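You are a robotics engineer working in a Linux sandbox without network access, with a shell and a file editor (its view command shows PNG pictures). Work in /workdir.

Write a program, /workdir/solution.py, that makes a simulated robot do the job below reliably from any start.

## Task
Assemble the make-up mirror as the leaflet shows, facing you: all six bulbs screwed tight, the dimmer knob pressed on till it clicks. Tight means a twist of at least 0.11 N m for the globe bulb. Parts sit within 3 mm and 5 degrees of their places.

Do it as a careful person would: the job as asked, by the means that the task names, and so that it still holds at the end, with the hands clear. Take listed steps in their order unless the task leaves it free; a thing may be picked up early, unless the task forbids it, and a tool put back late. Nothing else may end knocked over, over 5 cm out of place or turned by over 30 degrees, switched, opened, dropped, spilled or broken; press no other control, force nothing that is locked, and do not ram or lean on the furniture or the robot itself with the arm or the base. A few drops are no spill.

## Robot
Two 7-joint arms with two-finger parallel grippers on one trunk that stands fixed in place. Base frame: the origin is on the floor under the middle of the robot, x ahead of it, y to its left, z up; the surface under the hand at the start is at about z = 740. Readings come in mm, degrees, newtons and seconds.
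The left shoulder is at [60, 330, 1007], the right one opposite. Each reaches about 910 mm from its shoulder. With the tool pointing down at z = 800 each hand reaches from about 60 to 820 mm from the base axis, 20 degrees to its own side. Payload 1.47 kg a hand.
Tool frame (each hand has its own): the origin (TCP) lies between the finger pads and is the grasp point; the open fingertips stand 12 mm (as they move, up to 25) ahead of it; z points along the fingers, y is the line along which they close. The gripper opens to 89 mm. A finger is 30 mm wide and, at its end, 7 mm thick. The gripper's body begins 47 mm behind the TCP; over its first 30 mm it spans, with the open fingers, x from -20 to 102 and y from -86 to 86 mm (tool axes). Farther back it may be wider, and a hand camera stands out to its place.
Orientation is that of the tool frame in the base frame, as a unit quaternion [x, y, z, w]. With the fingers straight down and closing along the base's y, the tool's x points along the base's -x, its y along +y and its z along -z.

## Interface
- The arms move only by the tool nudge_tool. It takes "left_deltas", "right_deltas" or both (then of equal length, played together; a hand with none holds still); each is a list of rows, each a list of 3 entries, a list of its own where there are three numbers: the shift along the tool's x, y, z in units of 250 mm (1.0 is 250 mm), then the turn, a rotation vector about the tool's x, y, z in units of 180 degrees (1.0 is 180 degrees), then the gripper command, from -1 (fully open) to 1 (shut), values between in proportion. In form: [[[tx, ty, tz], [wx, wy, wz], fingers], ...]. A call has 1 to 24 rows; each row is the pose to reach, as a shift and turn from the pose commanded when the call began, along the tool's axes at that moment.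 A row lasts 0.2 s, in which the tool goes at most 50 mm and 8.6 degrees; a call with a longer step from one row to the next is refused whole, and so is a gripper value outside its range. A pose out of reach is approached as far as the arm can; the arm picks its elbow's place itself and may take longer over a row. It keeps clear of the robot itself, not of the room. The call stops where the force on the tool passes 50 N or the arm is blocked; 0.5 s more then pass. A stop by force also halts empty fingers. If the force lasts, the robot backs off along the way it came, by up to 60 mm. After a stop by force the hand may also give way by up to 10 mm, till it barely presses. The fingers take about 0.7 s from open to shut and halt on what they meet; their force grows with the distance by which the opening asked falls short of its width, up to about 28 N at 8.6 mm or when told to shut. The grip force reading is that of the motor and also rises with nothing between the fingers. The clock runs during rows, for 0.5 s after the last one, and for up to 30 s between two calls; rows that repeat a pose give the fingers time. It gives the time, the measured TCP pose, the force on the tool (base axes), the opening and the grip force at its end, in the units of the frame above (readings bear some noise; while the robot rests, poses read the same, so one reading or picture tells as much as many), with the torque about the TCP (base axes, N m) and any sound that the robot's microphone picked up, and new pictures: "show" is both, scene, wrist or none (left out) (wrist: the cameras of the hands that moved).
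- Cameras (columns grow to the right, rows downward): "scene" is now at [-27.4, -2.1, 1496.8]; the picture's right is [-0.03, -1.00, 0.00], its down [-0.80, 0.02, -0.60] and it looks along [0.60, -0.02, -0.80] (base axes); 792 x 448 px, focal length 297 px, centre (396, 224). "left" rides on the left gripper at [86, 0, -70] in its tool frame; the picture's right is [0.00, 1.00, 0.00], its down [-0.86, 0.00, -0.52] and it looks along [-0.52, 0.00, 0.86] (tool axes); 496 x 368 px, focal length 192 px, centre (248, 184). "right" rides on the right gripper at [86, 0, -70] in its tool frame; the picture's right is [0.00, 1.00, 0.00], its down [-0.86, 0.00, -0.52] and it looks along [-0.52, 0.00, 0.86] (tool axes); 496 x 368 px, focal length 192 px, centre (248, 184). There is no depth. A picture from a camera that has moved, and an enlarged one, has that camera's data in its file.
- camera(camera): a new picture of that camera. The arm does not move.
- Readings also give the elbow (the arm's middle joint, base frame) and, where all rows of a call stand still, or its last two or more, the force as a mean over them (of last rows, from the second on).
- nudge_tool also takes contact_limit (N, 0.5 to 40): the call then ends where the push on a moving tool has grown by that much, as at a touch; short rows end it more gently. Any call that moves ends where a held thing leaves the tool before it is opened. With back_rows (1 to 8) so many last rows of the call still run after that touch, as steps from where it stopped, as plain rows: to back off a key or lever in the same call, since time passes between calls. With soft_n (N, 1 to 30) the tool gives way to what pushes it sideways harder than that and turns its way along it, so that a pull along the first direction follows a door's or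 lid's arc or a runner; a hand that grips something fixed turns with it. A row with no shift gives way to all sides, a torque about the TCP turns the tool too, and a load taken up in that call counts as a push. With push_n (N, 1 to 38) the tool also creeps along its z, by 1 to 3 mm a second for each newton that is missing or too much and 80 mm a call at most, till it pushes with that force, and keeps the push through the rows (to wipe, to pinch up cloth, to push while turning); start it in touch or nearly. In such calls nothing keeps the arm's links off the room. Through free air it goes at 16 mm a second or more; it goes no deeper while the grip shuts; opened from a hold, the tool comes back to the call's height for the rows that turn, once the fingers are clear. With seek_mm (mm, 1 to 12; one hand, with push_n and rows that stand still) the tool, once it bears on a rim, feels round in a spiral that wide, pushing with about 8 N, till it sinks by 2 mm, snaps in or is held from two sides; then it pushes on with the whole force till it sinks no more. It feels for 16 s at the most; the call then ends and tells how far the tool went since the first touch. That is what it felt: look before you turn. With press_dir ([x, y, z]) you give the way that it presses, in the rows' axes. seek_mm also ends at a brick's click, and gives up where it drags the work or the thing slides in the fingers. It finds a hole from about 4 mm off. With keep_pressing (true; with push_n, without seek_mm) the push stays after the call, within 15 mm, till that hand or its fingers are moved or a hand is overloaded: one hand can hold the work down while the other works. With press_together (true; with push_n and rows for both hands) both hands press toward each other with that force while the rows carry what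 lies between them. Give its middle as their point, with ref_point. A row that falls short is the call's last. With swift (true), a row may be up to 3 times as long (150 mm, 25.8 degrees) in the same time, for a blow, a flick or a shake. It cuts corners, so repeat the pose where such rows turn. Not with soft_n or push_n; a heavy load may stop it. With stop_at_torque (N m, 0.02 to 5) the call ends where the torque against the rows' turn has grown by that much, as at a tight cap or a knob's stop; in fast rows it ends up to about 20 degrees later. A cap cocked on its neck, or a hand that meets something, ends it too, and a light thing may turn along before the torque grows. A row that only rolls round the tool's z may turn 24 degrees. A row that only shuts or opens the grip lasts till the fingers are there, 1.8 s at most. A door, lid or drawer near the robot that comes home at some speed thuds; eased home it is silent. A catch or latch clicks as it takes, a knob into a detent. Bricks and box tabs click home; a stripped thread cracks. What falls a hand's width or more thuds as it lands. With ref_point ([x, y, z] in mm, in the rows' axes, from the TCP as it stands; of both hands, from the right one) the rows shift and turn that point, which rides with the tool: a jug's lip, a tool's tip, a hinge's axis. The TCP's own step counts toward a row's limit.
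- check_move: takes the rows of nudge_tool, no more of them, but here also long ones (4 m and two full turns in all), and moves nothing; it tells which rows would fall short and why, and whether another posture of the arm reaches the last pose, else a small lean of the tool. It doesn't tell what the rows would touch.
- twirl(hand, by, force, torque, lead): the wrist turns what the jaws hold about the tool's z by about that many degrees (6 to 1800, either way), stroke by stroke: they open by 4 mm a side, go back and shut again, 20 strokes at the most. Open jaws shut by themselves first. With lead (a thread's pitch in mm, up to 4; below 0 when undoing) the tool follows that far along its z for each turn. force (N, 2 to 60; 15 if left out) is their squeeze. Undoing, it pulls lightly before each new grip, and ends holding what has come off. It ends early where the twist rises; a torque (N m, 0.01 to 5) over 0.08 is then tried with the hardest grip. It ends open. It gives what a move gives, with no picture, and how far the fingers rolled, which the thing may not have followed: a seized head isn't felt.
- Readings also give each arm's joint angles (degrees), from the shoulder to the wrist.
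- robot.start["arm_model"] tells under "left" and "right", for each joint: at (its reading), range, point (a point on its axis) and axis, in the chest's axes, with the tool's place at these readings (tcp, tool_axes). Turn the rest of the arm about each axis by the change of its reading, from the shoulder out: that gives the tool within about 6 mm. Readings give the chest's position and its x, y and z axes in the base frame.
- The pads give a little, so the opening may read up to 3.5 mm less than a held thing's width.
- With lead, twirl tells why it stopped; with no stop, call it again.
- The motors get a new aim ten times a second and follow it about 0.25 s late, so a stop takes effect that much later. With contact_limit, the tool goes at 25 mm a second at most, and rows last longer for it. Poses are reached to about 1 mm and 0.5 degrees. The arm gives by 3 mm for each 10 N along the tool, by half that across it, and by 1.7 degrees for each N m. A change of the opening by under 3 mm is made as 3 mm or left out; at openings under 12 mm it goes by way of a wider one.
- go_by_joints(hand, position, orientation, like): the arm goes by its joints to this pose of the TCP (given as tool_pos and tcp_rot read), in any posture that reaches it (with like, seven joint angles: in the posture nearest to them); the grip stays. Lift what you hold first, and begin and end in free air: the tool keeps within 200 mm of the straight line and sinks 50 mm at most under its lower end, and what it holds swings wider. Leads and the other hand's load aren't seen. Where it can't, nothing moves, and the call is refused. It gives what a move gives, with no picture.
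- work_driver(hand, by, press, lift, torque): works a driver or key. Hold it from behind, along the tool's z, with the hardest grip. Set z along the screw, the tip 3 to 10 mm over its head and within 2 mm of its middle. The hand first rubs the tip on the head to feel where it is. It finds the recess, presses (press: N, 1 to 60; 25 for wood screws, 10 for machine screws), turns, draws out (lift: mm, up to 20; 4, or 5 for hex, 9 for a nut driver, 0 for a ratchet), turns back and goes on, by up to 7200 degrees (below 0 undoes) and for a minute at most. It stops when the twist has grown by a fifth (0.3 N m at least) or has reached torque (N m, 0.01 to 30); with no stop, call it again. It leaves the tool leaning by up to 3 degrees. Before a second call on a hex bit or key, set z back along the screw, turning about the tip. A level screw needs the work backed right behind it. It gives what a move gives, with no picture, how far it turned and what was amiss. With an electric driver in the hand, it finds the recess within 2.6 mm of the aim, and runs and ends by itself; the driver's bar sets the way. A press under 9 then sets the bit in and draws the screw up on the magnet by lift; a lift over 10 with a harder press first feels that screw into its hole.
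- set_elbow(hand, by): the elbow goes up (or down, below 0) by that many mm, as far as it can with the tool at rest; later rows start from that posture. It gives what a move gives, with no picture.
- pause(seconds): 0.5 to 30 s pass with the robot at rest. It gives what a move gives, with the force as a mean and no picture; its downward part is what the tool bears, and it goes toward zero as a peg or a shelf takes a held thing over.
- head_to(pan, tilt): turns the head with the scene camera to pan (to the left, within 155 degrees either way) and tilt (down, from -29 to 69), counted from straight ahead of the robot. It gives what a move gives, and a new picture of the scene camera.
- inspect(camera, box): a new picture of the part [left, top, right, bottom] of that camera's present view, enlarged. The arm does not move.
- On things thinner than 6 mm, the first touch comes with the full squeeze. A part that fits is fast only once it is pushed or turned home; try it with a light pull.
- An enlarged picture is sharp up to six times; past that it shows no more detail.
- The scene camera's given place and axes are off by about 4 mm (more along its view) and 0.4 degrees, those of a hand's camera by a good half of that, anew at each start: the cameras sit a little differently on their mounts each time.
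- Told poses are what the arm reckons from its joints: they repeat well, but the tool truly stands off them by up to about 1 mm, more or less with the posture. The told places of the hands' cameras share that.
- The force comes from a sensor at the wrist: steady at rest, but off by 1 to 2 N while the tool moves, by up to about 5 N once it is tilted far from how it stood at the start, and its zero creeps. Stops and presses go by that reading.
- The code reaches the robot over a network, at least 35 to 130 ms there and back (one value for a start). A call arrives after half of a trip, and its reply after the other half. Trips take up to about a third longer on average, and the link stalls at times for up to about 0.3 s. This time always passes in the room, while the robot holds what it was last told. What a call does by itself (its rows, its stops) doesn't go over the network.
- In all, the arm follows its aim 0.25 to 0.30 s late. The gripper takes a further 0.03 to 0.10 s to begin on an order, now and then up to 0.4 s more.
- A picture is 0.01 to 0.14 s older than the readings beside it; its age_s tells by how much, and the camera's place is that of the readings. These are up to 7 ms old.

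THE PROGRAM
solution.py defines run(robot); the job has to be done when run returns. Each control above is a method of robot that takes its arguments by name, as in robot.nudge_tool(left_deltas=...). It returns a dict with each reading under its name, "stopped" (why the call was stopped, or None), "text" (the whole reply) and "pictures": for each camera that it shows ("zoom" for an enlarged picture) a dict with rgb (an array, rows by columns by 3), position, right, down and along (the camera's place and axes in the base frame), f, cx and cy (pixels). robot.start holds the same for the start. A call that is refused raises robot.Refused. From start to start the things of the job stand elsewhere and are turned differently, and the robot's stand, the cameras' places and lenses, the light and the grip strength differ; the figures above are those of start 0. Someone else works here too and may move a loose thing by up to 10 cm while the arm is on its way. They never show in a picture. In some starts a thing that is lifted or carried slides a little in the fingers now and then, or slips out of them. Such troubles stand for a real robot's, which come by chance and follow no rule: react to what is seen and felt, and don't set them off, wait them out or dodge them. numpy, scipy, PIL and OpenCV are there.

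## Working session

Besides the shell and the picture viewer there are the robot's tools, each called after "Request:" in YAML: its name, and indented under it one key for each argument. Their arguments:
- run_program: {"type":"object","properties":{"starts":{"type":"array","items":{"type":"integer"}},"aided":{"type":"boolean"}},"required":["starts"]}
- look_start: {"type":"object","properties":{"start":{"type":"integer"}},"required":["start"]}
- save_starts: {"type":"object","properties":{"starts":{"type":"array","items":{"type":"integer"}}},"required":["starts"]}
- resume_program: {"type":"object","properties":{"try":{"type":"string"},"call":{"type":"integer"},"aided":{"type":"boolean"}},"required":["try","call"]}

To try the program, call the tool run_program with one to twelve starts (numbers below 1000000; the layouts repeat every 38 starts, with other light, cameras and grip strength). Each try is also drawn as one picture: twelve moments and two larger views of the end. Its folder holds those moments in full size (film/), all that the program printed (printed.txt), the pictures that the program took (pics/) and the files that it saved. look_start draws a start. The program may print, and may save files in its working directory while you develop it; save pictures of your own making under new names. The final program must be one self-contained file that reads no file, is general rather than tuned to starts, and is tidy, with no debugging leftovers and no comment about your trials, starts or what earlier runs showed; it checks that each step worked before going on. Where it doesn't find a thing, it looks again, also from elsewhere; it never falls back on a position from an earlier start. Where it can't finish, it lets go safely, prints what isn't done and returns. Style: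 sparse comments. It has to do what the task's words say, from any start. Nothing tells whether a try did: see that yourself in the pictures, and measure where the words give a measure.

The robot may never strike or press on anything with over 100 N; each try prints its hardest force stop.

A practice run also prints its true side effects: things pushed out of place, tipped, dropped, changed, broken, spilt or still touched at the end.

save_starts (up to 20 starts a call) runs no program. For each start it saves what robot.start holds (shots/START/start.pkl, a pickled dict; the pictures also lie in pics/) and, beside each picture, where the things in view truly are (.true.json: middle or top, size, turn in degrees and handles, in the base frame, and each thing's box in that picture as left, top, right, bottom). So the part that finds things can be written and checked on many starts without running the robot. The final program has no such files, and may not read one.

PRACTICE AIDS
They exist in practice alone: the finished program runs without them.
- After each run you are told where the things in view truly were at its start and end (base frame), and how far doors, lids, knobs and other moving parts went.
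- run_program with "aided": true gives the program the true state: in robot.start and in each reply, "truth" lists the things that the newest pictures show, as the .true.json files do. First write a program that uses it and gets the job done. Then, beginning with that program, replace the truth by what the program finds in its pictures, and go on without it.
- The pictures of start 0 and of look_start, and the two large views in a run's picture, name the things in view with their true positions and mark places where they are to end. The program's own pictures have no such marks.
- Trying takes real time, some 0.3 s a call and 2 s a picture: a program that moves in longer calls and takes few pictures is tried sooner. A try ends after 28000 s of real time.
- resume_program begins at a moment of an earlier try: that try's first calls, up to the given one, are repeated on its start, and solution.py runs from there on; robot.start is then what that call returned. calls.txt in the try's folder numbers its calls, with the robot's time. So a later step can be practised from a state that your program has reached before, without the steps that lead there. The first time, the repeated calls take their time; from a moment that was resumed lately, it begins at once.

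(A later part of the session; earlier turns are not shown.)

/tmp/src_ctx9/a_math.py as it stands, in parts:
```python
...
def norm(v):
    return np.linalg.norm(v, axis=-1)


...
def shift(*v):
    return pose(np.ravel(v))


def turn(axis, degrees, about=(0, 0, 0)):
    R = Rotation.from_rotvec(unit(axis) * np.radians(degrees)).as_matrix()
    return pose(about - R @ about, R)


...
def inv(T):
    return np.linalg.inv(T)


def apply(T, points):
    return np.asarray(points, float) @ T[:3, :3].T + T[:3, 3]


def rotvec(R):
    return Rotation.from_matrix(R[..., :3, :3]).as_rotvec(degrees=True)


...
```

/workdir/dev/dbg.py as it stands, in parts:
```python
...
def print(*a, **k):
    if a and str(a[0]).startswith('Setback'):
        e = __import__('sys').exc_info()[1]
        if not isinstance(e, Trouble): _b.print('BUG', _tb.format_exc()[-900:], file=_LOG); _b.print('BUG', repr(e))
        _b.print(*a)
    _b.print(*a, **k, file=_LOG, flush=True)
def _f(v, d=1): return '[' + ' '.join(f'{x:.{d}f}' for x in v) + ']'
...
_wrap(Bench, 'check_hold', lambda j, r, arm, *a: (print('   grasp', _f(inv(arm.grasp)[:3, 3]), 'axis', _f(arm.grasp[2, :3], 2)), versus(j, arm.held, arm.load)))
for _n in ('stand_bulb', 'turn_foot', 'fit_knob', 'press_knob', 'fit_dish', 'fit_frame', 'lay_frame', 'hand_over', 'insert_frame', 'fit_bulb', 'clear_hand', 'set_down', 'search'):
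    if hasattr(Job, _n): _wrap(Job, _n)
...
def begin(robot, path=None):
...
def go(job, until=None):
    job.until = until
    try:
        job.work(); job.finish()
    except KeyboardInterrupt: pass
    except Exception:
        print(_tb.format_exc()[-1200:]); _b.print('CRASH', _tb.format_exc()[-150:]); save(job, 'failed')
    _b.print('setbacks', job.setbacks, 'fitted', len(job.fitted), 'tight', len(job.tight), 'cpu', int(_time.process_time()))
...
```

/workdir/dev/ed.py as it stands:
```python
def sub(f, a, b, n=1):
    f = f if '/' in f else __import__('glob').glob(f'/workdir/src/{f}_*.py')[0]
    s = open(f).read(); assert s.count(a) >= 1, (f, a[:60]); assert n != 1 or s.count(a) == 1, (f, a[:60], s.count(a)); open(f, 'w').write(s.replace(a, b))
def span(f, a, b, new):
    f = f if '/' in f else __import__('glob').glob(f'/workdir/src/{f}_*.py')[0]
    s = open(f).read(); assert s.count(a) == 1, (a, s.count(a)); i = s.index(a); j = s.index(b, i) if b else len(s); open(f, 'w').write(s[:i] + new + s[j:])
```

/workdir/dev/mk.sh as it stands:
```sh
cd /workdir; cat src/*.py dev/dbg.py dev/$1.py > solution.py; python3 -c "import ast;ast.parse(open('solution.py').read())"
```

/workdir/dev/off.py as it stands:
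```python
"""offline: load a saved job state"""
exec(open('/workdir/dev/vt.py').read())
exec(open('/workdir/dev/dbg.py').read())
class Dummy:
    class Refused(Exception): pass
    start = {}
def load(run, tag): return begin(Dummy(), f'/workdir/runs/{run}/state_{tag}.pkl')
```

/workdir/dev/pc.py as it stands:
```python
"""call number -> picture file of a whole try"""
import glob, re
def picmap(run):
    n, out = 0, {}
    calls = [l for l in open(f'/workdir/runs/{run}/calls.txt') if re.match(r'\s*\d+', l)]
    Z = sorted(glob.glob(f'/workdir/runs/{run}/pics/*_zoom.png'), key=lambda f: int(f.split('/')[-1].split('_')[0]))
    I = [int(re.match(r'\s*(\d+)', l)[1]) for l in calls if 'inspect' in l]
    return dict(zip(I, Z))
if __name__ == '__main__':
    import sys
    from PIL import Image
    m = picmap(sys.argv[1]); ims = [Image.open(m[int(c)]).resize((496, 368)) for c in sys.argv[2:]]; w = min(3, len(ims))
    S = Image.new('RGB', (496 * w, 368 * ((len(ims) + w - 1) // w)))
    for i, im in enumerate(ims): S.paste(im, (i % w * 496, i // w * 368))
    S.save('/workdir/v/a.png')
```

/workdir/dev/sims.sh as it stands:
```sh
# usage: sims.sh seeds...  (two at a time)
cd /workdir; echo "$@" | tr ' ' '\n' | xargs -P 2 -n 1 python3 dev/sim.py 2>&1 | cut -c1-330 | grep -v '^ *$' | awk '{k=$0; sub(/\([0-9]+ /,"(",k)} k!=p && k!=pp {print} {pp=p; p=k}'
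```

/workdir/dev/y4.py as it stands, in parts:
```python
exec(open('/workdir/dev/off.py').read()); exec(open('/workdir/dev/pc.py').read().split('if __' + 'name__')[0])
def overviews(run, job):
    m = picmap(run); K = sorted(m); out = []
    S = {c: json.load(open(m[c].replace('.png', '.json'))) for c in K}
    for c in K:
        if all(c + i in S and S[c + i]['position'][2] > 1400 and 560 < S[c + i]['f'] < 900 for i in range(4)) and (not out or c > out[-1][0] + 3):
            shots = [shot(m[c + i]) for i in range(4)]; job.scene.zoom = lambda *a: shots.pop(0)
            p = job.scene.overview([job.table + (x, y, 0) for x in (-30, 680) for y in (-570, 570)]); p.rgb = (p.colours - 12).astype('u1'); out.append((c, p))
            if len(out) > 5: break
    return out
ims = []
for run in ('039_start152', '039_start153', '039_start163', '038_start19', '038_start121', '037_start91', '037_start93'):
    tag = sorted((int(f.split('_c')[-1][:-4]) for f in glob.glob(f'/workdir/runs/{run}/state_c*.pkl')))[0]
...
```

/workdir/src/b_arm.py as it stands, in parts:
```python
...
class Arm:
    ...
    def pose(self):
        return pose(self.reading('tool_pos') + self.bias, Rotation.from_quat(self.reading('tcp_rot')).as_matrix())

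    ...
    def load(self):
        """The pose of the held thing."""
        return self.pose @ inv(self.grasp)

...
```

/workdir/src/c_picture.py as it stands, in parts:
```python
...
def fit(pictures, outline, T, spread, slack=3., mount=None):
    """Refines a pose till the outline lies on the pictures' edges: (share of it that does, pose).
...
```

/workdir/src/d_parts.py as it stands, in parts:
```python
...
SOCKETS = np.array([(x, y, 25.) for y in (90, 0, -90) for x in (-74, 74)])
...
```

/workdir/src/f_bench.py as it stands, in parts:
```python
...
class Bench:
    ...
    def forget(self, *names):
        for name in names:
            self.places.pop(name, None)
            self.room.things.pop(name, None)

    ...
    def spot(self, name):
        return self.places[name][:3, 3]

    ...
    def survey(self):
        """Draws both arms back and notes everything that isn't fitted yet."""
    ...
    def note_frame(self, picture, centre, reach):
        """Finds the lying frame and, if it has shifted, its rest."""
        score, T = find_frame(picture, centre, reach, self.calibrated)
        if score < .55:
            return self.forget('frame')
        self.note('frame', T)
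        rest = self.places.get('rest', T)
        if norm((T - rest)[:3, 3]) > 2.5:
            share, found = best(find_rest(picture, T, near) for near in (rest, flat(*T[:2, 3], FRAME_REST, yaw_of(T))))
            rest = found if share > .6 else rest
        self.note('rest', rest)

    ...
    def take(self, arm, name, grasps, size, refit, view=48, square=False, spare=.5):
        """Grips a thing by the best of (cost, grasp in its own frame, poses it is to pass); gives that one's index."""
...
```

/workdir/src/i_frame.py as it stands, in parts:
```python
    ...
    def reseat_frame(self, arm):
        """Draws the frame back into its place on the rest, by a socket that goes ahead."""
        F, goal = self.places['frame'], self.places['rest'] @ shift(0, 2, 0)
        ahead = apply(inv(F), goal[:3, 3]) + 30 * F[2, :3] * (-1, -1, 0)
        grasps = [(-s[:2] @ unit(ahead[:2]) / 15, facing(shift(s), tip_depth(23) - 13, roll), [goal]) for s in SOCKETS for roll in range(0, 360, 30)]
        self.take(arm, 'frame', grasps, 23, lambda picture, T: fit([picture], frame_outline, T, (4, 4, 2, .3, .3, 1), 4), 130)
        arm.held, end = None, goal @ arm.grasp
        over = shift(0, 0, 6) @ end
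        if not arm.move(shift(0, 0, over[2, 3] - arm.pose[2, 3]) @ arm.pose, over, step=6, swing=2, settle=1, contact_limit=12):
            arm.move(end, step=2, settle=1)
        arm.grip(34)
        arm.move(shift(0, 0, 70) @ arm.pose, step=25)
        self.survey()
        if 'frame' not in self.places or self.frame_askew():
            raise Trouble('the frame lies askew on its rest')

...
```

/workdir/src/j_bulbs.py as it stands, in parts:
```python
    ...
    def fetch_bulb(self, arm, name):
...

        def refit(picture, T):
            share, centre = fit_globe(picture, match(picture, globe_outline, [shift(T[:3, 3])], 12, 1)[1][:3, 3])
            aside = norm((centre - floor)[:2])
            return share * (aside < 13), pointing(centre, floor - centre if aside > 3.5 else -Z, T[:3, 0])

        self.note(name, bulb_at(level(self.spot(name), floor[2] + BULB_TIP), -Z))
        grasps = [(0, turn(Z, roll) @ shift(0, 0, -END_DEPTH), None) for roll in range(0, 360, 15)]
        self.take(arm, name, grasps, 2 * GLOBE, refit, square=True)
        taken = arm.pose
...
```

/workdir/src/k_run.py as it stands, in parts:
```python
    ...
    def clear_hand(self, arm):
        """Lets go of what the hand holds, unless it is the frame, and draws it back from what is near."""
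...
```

View /workdir/v/a.png

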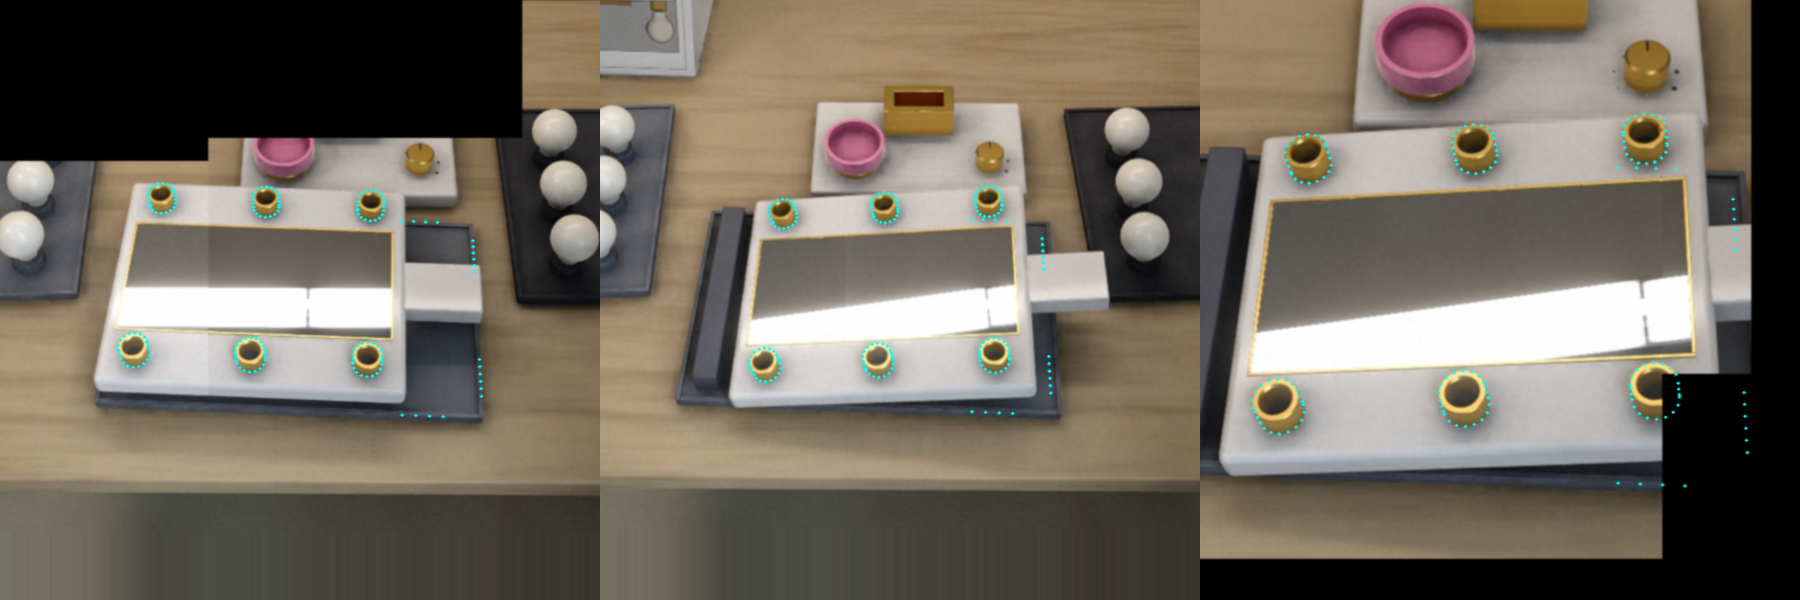

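```bash
cd /workdir; python3 - <<'EOF'
exec(open('/workdir/dev/pc.py').read().split('if __' + 'name__')[0]); import json
m = picmap('039_start152')
for c in range(419, 426):
    if c in m: s = json.load(open(m[c].replace('.png', '.json'))); print(c, s)
EOF
```

```text
420 {'position': [-26.0, -0.1, 1498.5], 'right': [-0.0002, -1.0, 0.0], 'down': [-0.7881, 0.0002, -0.6155], 'along': [0.6155, -0.0001, -0.7881], 'f': 1009.2, 'cx': 811.2, 'cy': 324.2, 'age_s': 0.043}
421 {'position': [-26.1, -0.1, 1498.5], 'right': [-0.0002, -1.0, 0.0], 'down': [-0.7881, 0.0002, -0.6155], 'along': [0.6155, -0.0001, -0.7881], 'f': 1009.2, 'cx': 51.8, 'cy': 324.2, 'age_s': 0.022}
422 {'position': [-26.1, 0.0, 1498.5], 'right': [-0.0002, -1.0, 0.0], 'down': [-0.7881, 0.0002, -0.6155], 'along': [0.6155, -0.0001, -0.7881], 'f': 1016.0, 'cx': 814.0, 'cy': 22.3, 'age_s': 0.049}
423 {'position': [-26.1, 0.0, 1498.5], 'right': [-0.0002, -1.0, 0.0], 'down': [-0.7881, 0.0002, -0.6155], 'along': [0.6155, -0.0001, -0.7881], 'f': 1011.3, 'cx': 51.1, 'cy': 23.3, 'age_s': 0.019}
424 {'position': [-26.1, 0.0, 1498.5], 'right': [-0.0002, -1.0, 0.0], 'down': [-0.7881, 0.0002, -0.6155], 'along': [0.6155, -0.0001, -0.7881], 'f': 1662.6, 'cx': 192.0, 'cy': 74.0, 'age_s': 0.039}
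425 {'position': [-26.1, 0.0, 1498.5], 'right': [-0.0002, -1.0, 0.0], 'down': [-0.7881, 0.0002, -0.6155], 'along': [0.6155, -0.0001, -0.7881], 'f': 1655.2, 'cx': -320.8, 'cy': 298.7, 'age_s': 0.039}
```

```bash
cd /workdir; sed -i "s/560 < S\[c + i\]\['f'\] < 900/abs(S[c + i]['f'] - S[c]['f']) < 25 and 800 < S[c]['f'] < 1400/" dev/y4.py; FAKE=1 python3 dev/y4.py
```

```text
039_start152 47 0.78 frame [0. 0. 0.] rest 0.95 [ 0.72 -0.   -0.02] 0.0 0.95 [ 0.73 -0.   -0.02] 0.0 0.6
039_start152 176 0.80 frame [-0.   -0.03 -0.  ] rest 1.00 [ 0.69 -0.02 -0.03] -0.0 0.99 [ 0.69 -0.01 -0.03] -0.0 0.5
039_start152 348 no frame 0.20910445
039_start152 420 0.80 frame [ 0.8  -7.46  0.01] rest 0.97 [ 1.02 -1.29 -0.03] -0.0 0.97 [ 1.02 -1.28 -0.03] -0.0 0.5
039_start152 454 0.86 frame [ -1.58 -52.65  -5.31] rest 0.94 [ 0.96 -8.44 -0.12] 0.2 1.00 [ 1.02 -8.44 -0.12] 0.2 1.5
039_start153 46 0.86 frame [0. 0. 0.] rest 1.00 [ 0.44  0.29 -0.01] -0.0 1.00 [ 0.45  0.27 -0.02] -0.0 0.6
039_start153 167 0.87 frame [0.04 0.03 0.01] rest 1.00 [ 0.45  0.28 -0.02] -0.0 1.00 [ 0.45  0.28 -0.02] -0.0 0.5
039_start153 346 no frame 0.2626283
039_start153 383 0.84 frame [-2.06 -3.87  0.01] rest 1.00 [ 0.37 -0.75 -0.11] -0.0 0.99 [ 0.33 -0.66 -0.08] 0.0 0.5
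039_start153 525 no frame 0.30505496
039_start163 48 0.80 frame [ 0. -0. -0.] rest 0.92 [ 0.78  0.32 -0.01] -0.0 0.92 [ 0.78  0.32 -0.01] -0.0 0.5
039_start163 184 0.78 frame [-0.02 -0.03  0.01] rest 0.94 [ 0.76  0.26 -0.01] -0.0 0.94 [ 0.75  0.27 -0.01] -0.0 0.5
039_start163 351 no frame 0.24498013
039_start163 368 no frame 0.24848154
039_start163 385 no frame 0.24533877
038_start19 45 0.83 frame [0. 0. 0.] rest 0.98 [ 0.73  0.14 -0.03] -0.0 0.97 [ 0.73  0.13 -0.03] -0.0 0.5
038_start19 706 no frame 0.2192365
038_start19 727 no frame 0.28108275
038_start19 733 no frame 0.30207503
038_start121 47 0.82 frame [0. 0. 0.] rest 1.00 [ 0.71 -0.14 -0.04] 0.0 1.00 [ 0.72 -0.19 -0.04] 0.0 0.5
038_start121 737 no frame 0.27180657
038_start121 759 no frame 0.2788709
038_start121 766 no frame 0.27131128
037_start91 47 0.79 frame [-0.  0.  0.] rest 1.00 [ 0.64 -0.22 -0.03] -0.0 1.00 [ 0.64 -0.16 -0.04] -0.0 0.6
037_start91 501 no frame 0.31049192
037_start91 696 no frame 0.2788776
037_start91 719 no frame 0.2861403
037_start91 727 no frame 0.25381142
037_start93 49 0.80 frame [-0.  0.  0.] rest 0.98 [ 0.59  0.07 -0.03] -0.0 0.97 [ 0.59  0.1  -0.04] -0.0 0.5
037_start93 664 no frame 0.298478
037_start93 684 no frame 0.21807292
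037_start93 689 no frame 0.21815877
```

View /workdir/v/a.png

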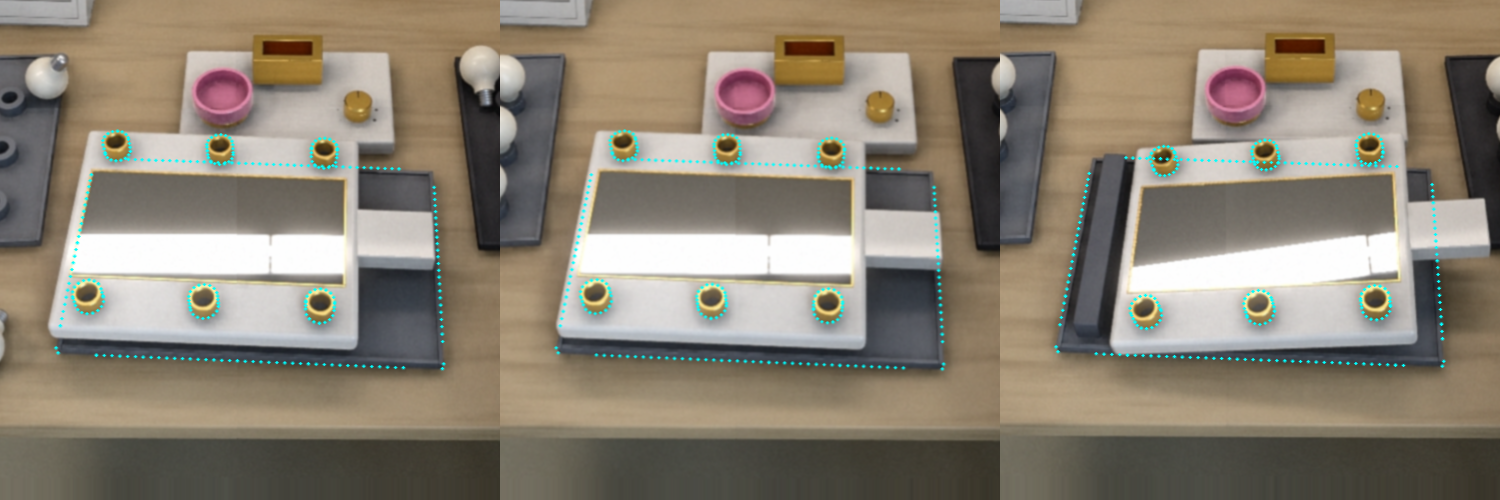

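```bash
cd /workdir; python3 - <<'EOF'
exec(open('dev/ed.py').read())
sub('f', "if score < .55:\n            return self.forget('frame')", "if score < .5:\n            return self.forget('frame')")
sub('dev/dbg.py', "'lay_frame', ", "'lay_frame', 'reseat_frame', 'raise_frame', ")
EOF
cat > dev/e20.py <<'EOF'
def run(robot):
    job = begin(robot, '/workdir/runs/039_start152/state_c425.pkl'); job.calls = 453; job.setbacks = job.in_a_row = 0
    def off(): print('OFF', _f((inv(job.places['rest']) @ job.places['frame'])[:3, 3]), _f(rotvec(inv(job.places['rest']) @ job.places['frame'])), 'rest', _f(job.spot('rest')))
    def fix():
        for _ in range(3):
            try: off(); job.reseat_frame(job.left); off(); return
            except Trouble as e:
                print('TROUBLE', e); job.clear_hand(job.left); job.survey()
    try:
        job.survey(); fix()
        for D in (shift(-60, 10, 0), shift(0, 70, 0) @ turn(Z, 10), shift(-40, -70, 0)):
            print('@@ DISPLACE', _f(D[:3, 3])); rest = job.places['rest']; job.places['rest'] = rest @ D
            survey, job.survey = job.survey, lambda: None
            try: job.reseat_frame(job.left)
            except Trouble as e: print('(', e, ')')
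            del job.survey; job.places['rest'] = rest; job.survey(); fix()
    except Exception: print(_tb.format_exc()[-1200:])
    go(job, lambda j: 'frame' in j.fitted or j.setbacks > 2)
EOF
sh dev/mk.sh e20
```

```text
(no output)
```

Request:
resume_program:
  try: "039_start152"
  call: 453
  aided: true

```text
start 152: the program ran to its end; ended at 847 s after 220 calls; force stops 0; side effects: none; picture: runs/040_start152/film.png
truly, at the start (base frame, mm): mirror foot middle [672.0, 16.0, 767.0], turned -113.0 degrees; mirror frame middle [435.0, 36.0, 789.0], turned -2.0 degrees; ring dish middle [582.0, 330.0, 761.0], turned -88.0 degrees; dimmer knob middle [565.0, -215.0, 757.0], turned -179.0 degrees; globe bulb middle [352.0, 247.0, 756.0], turned 23.0 degrees; globe bulb middle [514.0, 334.0, 764.0], turned -65.0 degrees; globe bulb middle [576.0, 246.0, 766.0], turned 118.0 degrees; globe bulb middle [625.0, -181.0, 764.0], turned 157.0 degrees; globe bulb middle [554.0, -101.0, 756.0], turned 68.0 degrees; globe bulb middle [387.0, -377.0, 756.0], turned 124.0 degrees; grey bulb board middle [554.0, 299.0, 750.0], turned -88.0 degrees; frame rest middle [434.0, 32.0, 756.0], turned -92.0 degrees; black bulb board middle [555.0, -235.0, 750.0], turned -90.0 degrees; bulb mirror leaflet middle [815.0, 421.0, 873.0], turned -92.0 degrees
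truly, at the end (base frame, mm): mirror foot middle [606.0, -15.0, 767.0], turned -90.0 degrees; mirror frame middle [628.0, -15.0, 913.0], turned -90.0 degrees; ring dish middle [589.0, 45.0, 773.0], turned -157.0 degrees; dimmer knob middle [584.0, -81.0, 770.0], turned -91.0 degrees; globe bulb middle [540.0, 268.0, 778.0], turned 154.0 degrees; globe bulb middle [601.0, 271.0, 778.0], turned -141.0 degrees; globe bulb middle [481.0, 273.0, 778.0], turned 23.0 degrees; globe bulb middle [540.0, -210.0, 778.0], turned -55.0 degrees; globe bulb middle [480.0, -209.0, 778.0], turned -30.0 degrees; globe bulb middle [601.0, -208.0, 778.0], turned -89.0 degrees; black bulb board middle [556.0, -240.0, 750.0], turned -88.0 degrees; frame rest middle [434.0, 23.0, 756.0], turned -92.0 degrees; pyjama shorts middle [706.0, -466.0, 774.0], its own corners (two of the hem, then the upper outer ends) [[716.0, -421.0, 741.0], [587.0, -430.0, 741.0], [588.0, -534.0, 745.0], [736.0, -560.0, 742.0]], the middle of its top edge [630.0, -487.0, 741.0], 18% lying open
setbacks 0 fitted 4 tight 0 cpu 43
```

```bash
cd /workdir; grep -v "bulb [0-9]* at" runs/040_start152/log.txt | grep -v "go_b" | cut -c1-175 | grep -E -v "^#" | head -90
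```

```text
>> survey
    frame at [432.2 -15.7 787.7] err [0.2 -0.7 -0.3] yaw -1.1/-1.0 tilt 7.5/7 (#460)
OFF [-2.7 -44.2 -5.2] [-7.5 -0.0 0.8] rest [436.9 58.1 780.9]
>> reseat_frame left
>> take left frame
   grasp [41.3 109.1 37.7] axis [-0.00 0.00 -1.00] tool [-0.00 -0.13 -0.99]
>> survey
    frame at [451.9 18.5 789.0] err [0.9 -0.5 0.0] yaw 6.1/6.0 tilt 0.0/0 (#481)
!! reseat_frame: the frame lies askew on its rest
TROUBLE the frame lies askew on its rest
>> clear_hand left
>> survey
    frame at [451.8 18.5 789.0] err [0.8 -0.5 0.0] yaw 6.1/6.0 tilt 0.0/0 (#487)
OFF [11.8 -8.5 0.3] [-0.0 -0.0 8.0] rest [437.0 58.2 780.7]
>> reseat_frame left
>> take left frame
   grasp [107.7 41.6 38.6] axis [0.00 0.01 -1.00] tool [0.00 -0.01 -1.00]
>> survey
    frame at [433.2 27.6 789.0] err [0.2 -0.4 0.0] yaw -2.5/-3.0 tilt 0.0/0 (#506)
OFF [-2.4 0.3 0.3] [-0.0 -0.0 -0.6] rest [437.0 58.2 780.7]
@@ DISPLACE [-60.0 10.0 0.0]
>> reseat_frame left
>> take left frame
   grasp [-89.7 73.9 37.5] axis [0.00 -0.00 -1.00] tool [0.00 -0.00 -1.00]
!! reseat_frame: the frame lies askew on its rest
( the frame lies askew on its rest )
>> survey
    frame at [375.3 42.0 789.0] err [0.3 -0.0 -0.0] yaw -1.4/-2.0 tilt 0.0/0 (#523)
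OFF [-60.4 12.7 0.4] [-0.0 -0.0 0.4] rest [436.0 58.3 780.6]
>> reseat_frame left
>> take left frame
!! take: the frame is not where it was
!! reseat_frame: the frame is not where it was
TROUBLE the frame is not where it was
>> clear_hand left
>> survey
    frame at [375.3 42.0 789.0] err [0.3 -0.0 0.0] yaw -1.5/-2.0 tilt 0.0/0 (#535)
OFF [-60.4 12.7 0.4] [0.0 -0.0 0.4] rest [436.0 58.3 780.6]
>> reseat_frame left
>> take left frame
!! take: the frame is not where it was
!! reseat_frame: the frame is not where it was
TROUBLE the frame is not where it was
>> clear_hand left
>> survey
    frame at [375.3 41.9 789.0] err [0.3 -0.1 -0.0] yaw -1.5/-2.0 tilt 0.0/0 (#547)
OFF [-60.4 12.7 0.4] [0.0 -0.0 0.4] rest [436.1 58.3 780.5]
>> reseat_frame left
>> take left frame
!! take: the frame is not where it was
!! reseat_frame: the frame is not where it was
TROUBLE the frame is not where it was
>> clear_hand left
>> survey
    frame at [375.3 41.9 789.0] err [0.3 -0.1 -0.0] yaw -1.5/-2.0 tilt 0.0/0 (#559)
@@ DISPLACE [0.0 70.0 0.0]
>> reseat_frame left
>> take left frame
   grasp [-74.5 89.6 38.7] axis [-0.00 0.00 -1.00] tool [-0.00 -0.00 -1.00]
!! reseat_frame: the frame lies askew on its rest
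( the frame lies askew on its rest )
>> survey
    frame at [439.9 99.3 789.0] err [-0.1 -0.7 -0.0] yaw 7.3/7.0 tilt 0.0/0 (#578)
OFF [-3.6 71.7 0.6] [0.0 -0.0 9.3] rest [437.1 58.2 780.4]
>> reseat_frame left
>> take left frame
   grasp [-89.8 -74.6 38.1] axis [0.01 -0.00 -1.00] tool [0.00 -0.00 -1.00]
>> survey
    frame at [433.3 29.7 789.0] err [0.3 -0.3 -0.0] yaw -1.2/-1.0 tilt 0.0/0 (#599)
OFF [-3.3 2.3 0.6] [0.0 -0.0 0.8] rest [437.2 58.3 780.4]
@@ DISPLACE [-40.0 -70.0 0.0]
>> reseat_frame left
>> take left frame
   grasp [19.4 -114.6 39.0] axis [-0.00 -0.00 -1.00] tool [-0.00 0.00 -1.00]
!! reseat_frame: the frame lies askew on its rest
( the frame lies askew on its rest )
>> survey
    frame at [399.0 -50.2 789.0] err [0.0 -0.2 -0.0] yaw -9.3/-9.0 tilt 0.0/0 (#620)
OFF [-29.6 -78.7 0.6] [0.0 -0.1 -7.4] rest [436.4 58.0 780.3]
>> reseat_frame left
>> take left frame
   grasp [-74.3 90.2 37.1] axis [0.00 0.00 -1.00] tool [0.00 -0.00 -1.00]
>> survey
    frame at [433.7 27.6 789.0] err [0.7 -0.4 0.0] yaw -1.7/-2.0 tilt 0.0/0 (#639)
OFF [-1.8 0.5 0.7] [0.0 -0.1 0.2] rest [436.4 58.0 780.3]
== saved c639 at call 639
    knob at [585.1 -81.8 769.9] err [1.1 -0.8 -0.1] yaw -90.0/-91.0 tilt 0.0/0 (#639)
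>> fit_frame
>> raise_frame left
>> hand_over left
```

```bash
cd /workdir; python3 - <<'EOF'
exec(open('dev/ed.py').read())
sub('i', """        self.take(arm, 'frame', grasps, 23, lambda picture, T: fit([picture], frame_outline, T, (4, 4, 2, .3, .3, 1), 4), 130)
""", """
        def refit(picture, T):
            socket = min(SOCKETS, key=lambda s: norm(apply(T, s) - arm.pose[:3, 3]))
            share, M = fit([picture], mouth_outline, T @ shift(socket), (4, 4, 1, 0, 0, 0), 3)
            return share, M @ shift(-socket)

        self.take(arm, 'frame', grasps, 23, refit, 130)
""")
EOF
grep -l -E "left the tool|left the fingers|slipped|thud" runs/0*/log.txt; grep -h -E "left the tool|thud" runs/0*/log.txt | cut -c1-300 | head -20
```

```text
runs/031_start4/log.txt
runs/035_start7/log.txt
runs/039_start152/log.txt
#610 t=1012.2 nudg1 L  p=[628.7 90.9 1032.1] F=[0.3 -1.4 1.3] T=[-0.05 0.16 0.23] op=49.1 q=[62 18 -25 127 -131 75 -170] heard: thud
#26 t=34.2 go_b R like=[-40 -62 0 120 -34 66 16] off=2 p=[185.8 -577.2 1383.4] F=[-1.2 3.1 0.2] T=[-0.03 0.01 -0.03] op=46.0 q=[-40 -60 0 120 -35 66 17] stops so far: 4, the hardest at 56 N | stopped (right hand): the held thing left the tool; the commanded pose is now the measured one
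```

```bash
cd /workdir; sh dev/sims.sh 3 104 14 117 2>&1 | cut -c1-300; cat dev/e16.py; sh dev/mk.sh e16
```

```text
104 [323.  86.] foot [665.  66.] t=1053 cpu=69 lF34 rK lD rB| rB| rB| lB| lB lay lB| lB| lB k4:135 lB k2:300 lB k0:300 rB k5:135 rB k3:300 rB k1:300 lean lean OK
3 [ 221. -115.] foot [ 556. -145.] t=1028 cpu=74 rF34 rK lD lB| lB| rB| rB| rB| lB lay lB| lB k4:135 lB k2:300 lB k0:300 rB k5:105 rB k3:300 rB k1:300 lean lean OK
117 [180.  86.] foot [507.  66.] t=988 cpu=63 lF34 rK lD rB| rB| rB| lB| lB| lB k4:135 lB k2:300 lB k0:300 rB k5:135 rB k3:300 rB k1:300 lean lean OK
14 [272. -61.] foot [606. -41.] t=1073 cpu=72 rF34 rK lD rB| rB lay rB| rB| lB| lB lay lB| lB| rB k5:135 rB k3:300 rB k1:300 lB k4:135 lB k2:300 lB k0:300 lean lean OK
def run(robot):
    go(begin(robot))
```

Request:
run_program:
  starts: [158,20,21,22,23,24,25,26]
  aided: false

```text
start 158: the program ran to its end; ended at 1086 s after 715 calls; force stops 0; side effects: none; picture: runs/041_start158/film.png
truly, at the start (base frame, mm): mirror foot middle [575.0, 88.0, 767.0], turned 145.0 degrees; mirror frame middle [339.0, 95.0, 789.0], turned -3.0 degrees; ring dish middle [382.0, 394.0, 761.0], turned 175.0 degrees; dimmer knob middle [439.0, -187.0, 757.0], turned 27.0 degrees; globe bulb middle [531.0, 313.0, 768.0], turned 58.0 degrees; globe bulb middle [414.0, 298.0, 764.0], turned -169.0 degrees; globe bulb middle [513.0, 360.0, 764.0], turned -76.0 degrees; globe bulb middle [510.0, -264.0, 764.0], turned -56.0 degrees; globe bulb middle [418.0, -221.0, 764.0], turned 60.0 degrees; globe bulb middle [524.0, -184.0, 764.0], turned -5.0 degrees; grey bulb board middle [455.0, 355.0, 750.0], turned -90.0 degrees; black bulb board middle [445.0,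 -189.0, 750.0], turned -94.0 degrees; frame rest middle [338.0, 91.0, 756.0], turned -93.0 degrees; bulb mirror leaflet middle [710.0, 449.0, 873.0], turned -88.0 degrees
truly, at the end (base frame, mm): mirror foot middle [504.0, 24.0, 767.0], turned -90.0 degrees; mirror frame middle [525.0, 24.0, 913.0], turned -90.0 degrees; ring dish middle [487.0, 84.0, 773.0], turned -155.0 degrees; dimmer knob middle [481.0, -41.0, 770.0], turned -88.0 degrees; globe bulb middle [492.0, 99.0, 1034.0], turned 90.0 degrees; globe bulb middle [492.0, 99.0, 944.0], turned -90.0 degrees; globe bulb middle [492.0, 99.0, 854.0], turned 90.0 degrees; globe bulb middle [491.0, -49.0, 1034.0], turned -91.0 degrees; globe bulb middle [491.0, -49.0, 854.0], turned -90.0 degrees; globe bulb middle [491.0, -49.0, 944.0], turned -91.0 degrees; grey bulb board middle [455.0, 355.0, 750.0], turned -90.0 degrees; black bulb board middle [445.0, -189.0, 750.0], turned -94.0 degrees; pyjama shorts middle [606.0, -417.0, 774.0], its own corners (two of the hem, then the upper outer ends) [[616.0, -371.0, 741.0], [487.0, -380.0, 741.0], [488.0, -484.0, 745.0], [636.0, -510.0, 742.0]], the middle of its top edge [530.0, -437.0, 741.0], 18% lying open; frame rest middle [338.0, 91.0, 756.0], turned -93.0 degrees
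setbacks 0 fitted 10 tight 6 cpu 119

start 20: the program ran to its end; ended at 991 s after 691 calls; force stops 0; side effects: none; picture: runs/041_start20/film.png
truly, at the start (base frame, mm): mirror foot middle [670.0, -138.0, 767.0], turned 54.0 degrees; mirror frame middle [418.0, -107.0, 789.0], turned 2.0 degrees; ring dish middle [486.0, 191.0, 761.0], turned 95.0 degrees; dimmer knob middle [560.0, -389.0, 757.0], turned -156.0 degrees; globe bulb middle [713.0, 214.0, 759.0], turned -2.0 degrees; globe bulb middle [540.0, 125.0, 778.0], turned -90.0 degrees; globe bulb middle [611.0, 194.0, 764.0], turned -75.0 degrees; globe bulb middle [499.0, -419.0, 764.0], turned 108.0 degrees; globe bulb middle [506.0, -357.0, 768.0], turned 151.0 degrees; globe bulb middle [627.0, -380.0, 767.0], turned 30.0 degrees; frame rest middle [418.0, -111.0, 756.0], turned -88.0 degrees; black bulb board middle [555.0, -385.0, 750.0], turned -90.0 degrees; grey bulb board middle [555.0, 155.0, 750.0], turned -90.0 degrees
truly, at the end (base frame, mm): mirror foot middle [587.0, -95.0, 767.0], turned -90.0 degrees; mirror frame middle [608.0, -95.0, 913.0], turned -90.0 degrees; ring dish middle [569.0, -36.0, 773.0], turned 25.0 degrees; dimmer knob middle [565.0, -161.0, 770.0], turned -91.0 degrees; globe bulb middle [574.0, -21.0, 1034.0], turned 91.0 degrees; globe bulb middle [574.0, -21.0, 944.0], turned -90.0 degrees; globe bulb middle [575.0, -21.0, 854.0], turned 90.0 degrees; globe bulb middle [574.0, -169.0, 944.0], turned -90.0 degrees; globe bulb middle [574.0, -169.0, 854.0], turned 90.0 degrees; globe bulb middle [574.0, -169.0, 1034.0], turned 90.0 degrees; black bulb board middle [557.0, -380.0, 750.0], turned -90.0 degrees
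setbacks 0 fitted 10 tight 6 cpu 110

start 21: the program ran to its end; ended at 1166 s after 812 calls; force stops 0; side effects: none; picture: runs/041_start21/film.png
truly, at the start (base frame, mm): mirror foot middle [744.0, -135.0, 767.0], turned -135.0 degrees; mirror frame middle [483.0, -120.0, 789.0], turned 3.0 degrees; ring dish middle [624.0, 200.0, 761.0], turned -179.0 degrees; dimmer knob middle [685.0, -438.0, 757.0], turned 139.0 degrees; globe bulb middle [630.0, 94.0, 768.0], turned 95.0 degrees; globe bulb middle [655.0, 261.0, 756.0], turned -54.0 degrees; globe bulb middle [715.0, 60.0, 756.0], turned -114.0 degrees; globe bulb middle [595.0, -391.0, 764.0], turned -30.0 degrees; globe bulb middle [526.0, -426.0, 764.0], turned 100.0 degrees; globe bulb middle [726.0, -367.0, 760.0], turned 57.0 degrees; frame rest middle [483.0, -124.0, 756.0], turned -87.0 degrees; grey bulb board middle [605.0, 155.0, 750.0], turned -90.0 degrees; black bulb board middle [605.0, -385.0, 750.0], turned -90.0 degrees
truly, at the end (base frame, mm): mirror foot middle [652.0, -74.0, 767.0], turned -90.0 degrees; mirror frame middle [673.0, -75.0, 913.0], turned -90.0 degrees; ring dish middle [634.0, -14.0, 773.0], turned 152.0 degrees; dimmer knob middle [629.0, -140.0, 770.0], turned -89.0 degrees; globe bulb middle [639.0, -1.0, 854.0], turned 90.0 degrees; globe bulb middle [639.0, -1.0, 1034.0], turned -90.0 degrees; globe bulb middle [639.0, -1.0, 944.0], turned 73.0 degrees; globe bulb middle [639.0, -149.0, 854.0], turned 90.0 degrees; globe bulb middle [639.0, -149.0, 1034.0], turned 90.0 degrees; globe bulb middle [639.0, -149.0, 944.0], turned 90.0 degrees
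setbacks 0 fitted 10 tight 6 cpu 124

start 22: the program ran to its end; ended at 1095 s after 741 calls; force stops 0; side effects: none; picture: runs/041_start22/film.png
truly, at the start (base frame, mm): mirror foot middle [740.0, -104.0, 767.0], turned -13.0 degrees; mirror frame middle [495.0, -61.0, 789.0], turned 0.0 degrees; ring dish middle [654.0, 246.0, 761.0], turned -154.0 degrees; dimmer knob middle [548.0, -371.0, 757.0], turned -3.0 degrees; globe bulb middle [664.0, 131.0, 764.0], turned -166.0 degrees; globe bulb middle [517.0, 202.0, 764.0], turned 137.0 degrees; globe bulb middle [594.0, 143.0, 764.0], turned 143.0 degrees; globe bulb middle [530.0, -263.0, 764.0], turned 0.0 degrees; globe bulb middle [715.0, -420.0, 760.0], turned -122.0 degrees; globe bulb middle [594.0, -276.0, 764.0], turned 6.0 degrees; black bulb board middle [605.0, -335.0, 750.0], turned -90.0 degrees; frame rest middle [495.0, -65.0, 756.0], turned -90.0 degrees; pyjama shorts middle [756.0, -566.0, 774.0], its own corners (two of the hem, then the upper outer ends) [[766.0, -521.0, 741.0], [637.0, -530.0, 741.0], [638.0, -634.0, 745.0], [786.0, -660.0, 742.0]], the middle of its top edge [680.0, -587.0, 741.0], 18% lying open; grey bulb board middle [594.0, 199.0, 750.0], turned -87.0 degrees
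truly, at the end (base frame, mm): mirror foot middle [666.0, -42.0, 767.0], turned -90.0 degrees; mirror frame middle [687.0, -41.0, 913.0], turned -90.0 degrees; ring dish middle [648.0, 18.0, 773.0], turned 176.0 degrees; dimmer knob middle [644.0, -108.0, 770.0], turned -90.0 degrees; globe bulb middle [654.0, 33.0, 1034.0], turned -90.0 degrees; globe bulb middle [654.0, 33.0, 854.0], turned 90.0 degrees; globe bulb middle [654.0, 33.0, 944.0], turned -90.0 degrees; globe bulb middle [654.0, -115.0, 854.0], turned -90.0 degrees; globe bulb middle [654.0, -115.0, 944.0], turned -90.0 degrees; globe bulb middle [654.0, -115.0, 1034.0], turned -90.0 degrees
setbacks 0 fitted 10 tight 6 cpu 114

start 23: the program ran to its end; ended at 1080 s after 749 calls; force stops 0; side effects: none; picture: runs/041_start23/film.png
truly, at the start (base frame, mm): mirror foot middle [617.0, 15.0, 767.0], turned 179.0 degrees; mirror frame middle [367.0, 46.0, 789.0], turned -4.0 degrees; ring dish middle [531.0, 347.0, 761.0], turned -59.0 degrees; dimmer knob middle [578.0, -273.0, 757.0], turned -101.0 degrees; globe bulb middle [473.0, 406.0, 759.0], turned 68.0 degrees; globe bulb middle [716.0, 337.0, 759.0], turned 171.0 degrees; globe bulb middle [564.0, 253.0, 764.0], turned 125.0 degrees; globe bulb middle [466.0, -197.0, 764.0], turned 48.0 degrees; globe bulb middle [446.0, -313.0, 764.0], turned -6.0 degrees; globe bulb middle [496.0, -110.0, 756.0], turned -13.0 degrees; black bulb board middle [503.0, -262.0, 750.0], turned -80.0 degrees; frame rest middle [366.0, 42.0, 756.0], turned -94.0 degrees; grey bulb board middle [505.0, 305.0, 750.0], turned -90.0 degrees
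truly, at the end (base frame, mm): mirror foot middle [538.0, 16.0, 767.0], turned -90.0 degrees; mirror frame middle [560.0, 16.0, 913.0], turned -90.0 degrees; ring dish middle [521.0, 76.0, 773.0], turned -110.0 degrees; dimmer knob middle [516.0, -50.0, 770.0], turned -90.0 degrees; globe bulb middle [526.0, 90.0, 944.0], turned -90.0 degrees; globe bulb middle [526.0, 90.0, 854.0], turned 90.0 degrees; globe bulb middle [526.0, 90.0, 1034.0], turned 90.0 degrees; globe bulb middle [525.0, -58.0, 944.0], turned 90.0 degrees; globe bulb middle [525.0, -58.0, 1034.0], turned 119.0 degrees; globe bulb middle [525.0, -58.0, 854.0], turned 89.0 degrees; grey bulb board middle [505.0, 307.0, 750.0], turned -91.0 degrees; black bulb board middle [504.0, -262.0, 750.0], turned -80.0 degrees
setbacks 0 fitted 10 tight 6 cpu 120

start 24: the program ran to its end; ended at 1085 s after 761 calls; force stops 0; side effects: none; picture: runs/041_start24/film.png
truly, at the start (base frame, mm): mirror foot middle [691.0, -84.0, 767.0], turned 89.0 degrees; mirror frame middle [453.0, -63.0, 789.0], turned 1.0 degrees; ring dish middle [630.0, 289.0, 761.0], turned -82.0 degrees; dimmer knob middle [614.0, -398.0, 757.0], turned -87.0 degrees; globe bulb middle [526.0, 241.0, 764.0], turned 15.0 degrees; globe bulb middle [544.0, 158.0, 768.0], turned -110.0 degrees; globe bulb middle [559.0, 262.0, 764.0], turned -148.0 degrees; globe bulb middle [535.0, -402.0, 764.0], turned -61.0 degrees; globe bulb middle [738.0, -362.0, 756.0], turned 14.0 degrees; globe bulb middle [652.0, -311.0, 769.0], turned 48.0 degrees; frame rest middle [453.0, -67.0, 756.0], turned -89.0 degrees; grey bulb board middle [598.0, 238.0, 750.0], turned -76.0 degrees
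truly, at the end (base frame, mm): mirror foot middle [622.0, -42.0, 767.0], turned -90.0 degrees; mirror frame middle [644.0, -42.0, 913.0], turned -90.0 degrees; ring dish middle [604.0, 17.0, 773.0], turned -132.0 degrees; dimmer knob middle [600.0, -108.0, 770.0], turned -90.0 degrees; globe bulb middle [610.0, 32.0, 1034.0], turned 90.0 degrees; globe bulb middle [610.0, 32.0, 854.0], turned 90.0 degrees; globe bulb middle [610.0, 32.0, 944.0], turned 90.0 degrees; globe bulb middle [610.0, -116.0, 854.0], turned 90.0 degrees; globe bulb middle [610.0, -116.0, 944.0], turned 90.0 degrees; globe bulb middle [610.0, -116.0, 1034.0], turned -90.0 degrees
setbacks 0 fitted 10 tight 6 cpu 121

start 25: the program ran to its end; ended at 1107 s after 756 calls; force stops 0; side effects: none; picture: runs/041_start25/film.png
truly, at the start (base frame, mm): mirror foot middle [712.0, 20.0, 767.0], turned 72.0 degrees; mirror frame middle [482.0, 32.0, 789.0], turned -3.0 degrees; ring dish middle [633.0, 377.0, 761.0], turned -96.0 degrees; dimmer knob middle [522.0, -178.0, 757.0], turned -163.0 degrees; globe bulb middle [573.0, 293.0, 764.0], turned -36.0 degrees; globe bulb middle [547.0, 390.0, 764.0], turned -180.0 degrees; globe bulb middle [695.0, 274.0, 764.0], turned -46.0 degrees; globe bulb middle [559.0, -257.0, 764.0], turned 53.0 degrees; globe bulb middle [624.0, -249.0, 764.0], turned -17.0 degrees; globe bulb middle [680.0, -276.0, 764.0], turned -156.0 degrees; grey bulb board middle [601.0, 350.0, 750.0], turned -96.0 degrees; frame rest middle [482.0, 28.0, 756.0], turned -93.0 degrees; black bulb board middle [599.0, -231.0, 750.0], turned -86.0 degrees
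truly, at the end (base frame, mm): mirror foot middle [652.0, 4.0, 767.0], turned -89.0 degrees; mirror frame middle [674.0, 5.0, 913.0], turned -89.0 degrees; ring dish middle [634.0, 63.0, 773.0], turned -61.0 degrees; dimmer knob middle [631.0, -62.0, 770.0], turned -87.0 degrees; globe bulb middle [639.0, 78.0, 944.0], turned -89.0 degrees; globe bulb middle [639.0, 78.0, 854.0], turned -90.0 degrees; globe bulb middle [639.0, 78.0, 1034.0], turned -90.0 degrees; globe bulb middle [641.0, -70.0, 944.0], turned 90.0 degrees; globe bulb middle [641.0, -70.0, 854.0], turned 91.0 degrees; globe bulb middle [641.0, -70.0, 1034.0], turned -89.0 degrees
Setback: the fingers met something by the dish.
setbacks 1 fitted 10 tight 6 cpu 133

start 26: the program ran to its end; ended at 1059 s after 708 calls; force stops 0; side effects: none; picture: runs/041_start26/film.png
truly, at the start (base frame, mm): mirror foot middle [700.0, -106.0, 767.0], turned 83.0 degrees; mirror frame middle [458.0, -71.0, 789.0], turned 3.0 degrees; ring dish middle [559.0, 256.0, 761.0], turned 78.0 degrees; dimmer knob middle [502.0, -288.0, 757.0], turned -168.0 degrees; globe bulb middle [474.0, 221.0, 765.0], turned 96.0 degrees; globe bulb middle [629.0, 344.0, 756.0], turned 72.0 degrees; globe bulb middle [478.0, 271.0, 764.0], turned 11.0 degrees; globe bulb middle [635.0, -271.0, 765.0], turned 58.0 degrees; globe bulb middle [480.0, -343.0, 764.0], turned 28.0 degrees; globe bulb middle [657.0, -362.0, 764.0], turned -9.0 degrees; frame rest middle [458.0, -75.0, 756.0], turned -87.0 degrees; grey bulb board middle [555.0, 205.0, 750.0], turned -90.0 degrees; black bulb board middle [556.0, -335.0, 750.0], turned -89.0 degrees
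truly, at the end (base frame, mm): mirror foot middle [619.0, -11.0, 767.0], turned -89.0 degrees; mirror frame middle [640.0, -10.0, 913.0], turned -89.0 degrees; ring dish middle [600.0, 48.0, 773.0], turned 50.0 degrees; dimmer knob middle [597.0, -77.0, 770.0], turned -87.0 degrees; globe bulb middle [606.0, 63.0, 854.0], turned 91.0 degrees; globe bulb middle [606.0, 63.0, 944.0], turned -89.0 degrees; globe bulb middle [605.0, 63.0, 1034.0], turned -89.0 degrees; globe bulb middle [607.0, -85.0, 854.0], turned 90.0 degrees; globe bulb middle [607.0, -85.0, 944.0], turned 91.0 degrees; globe bulb middle [607.0, -85.0, 1034.0], turned -89.0 degrees; black bulb board middle [555.0, -334.0, 750.0], turned -90.0 degrees
Setback: the fingers met something by the frame.
setbacks 1 fitted 10 tight 6 cpu 111
```

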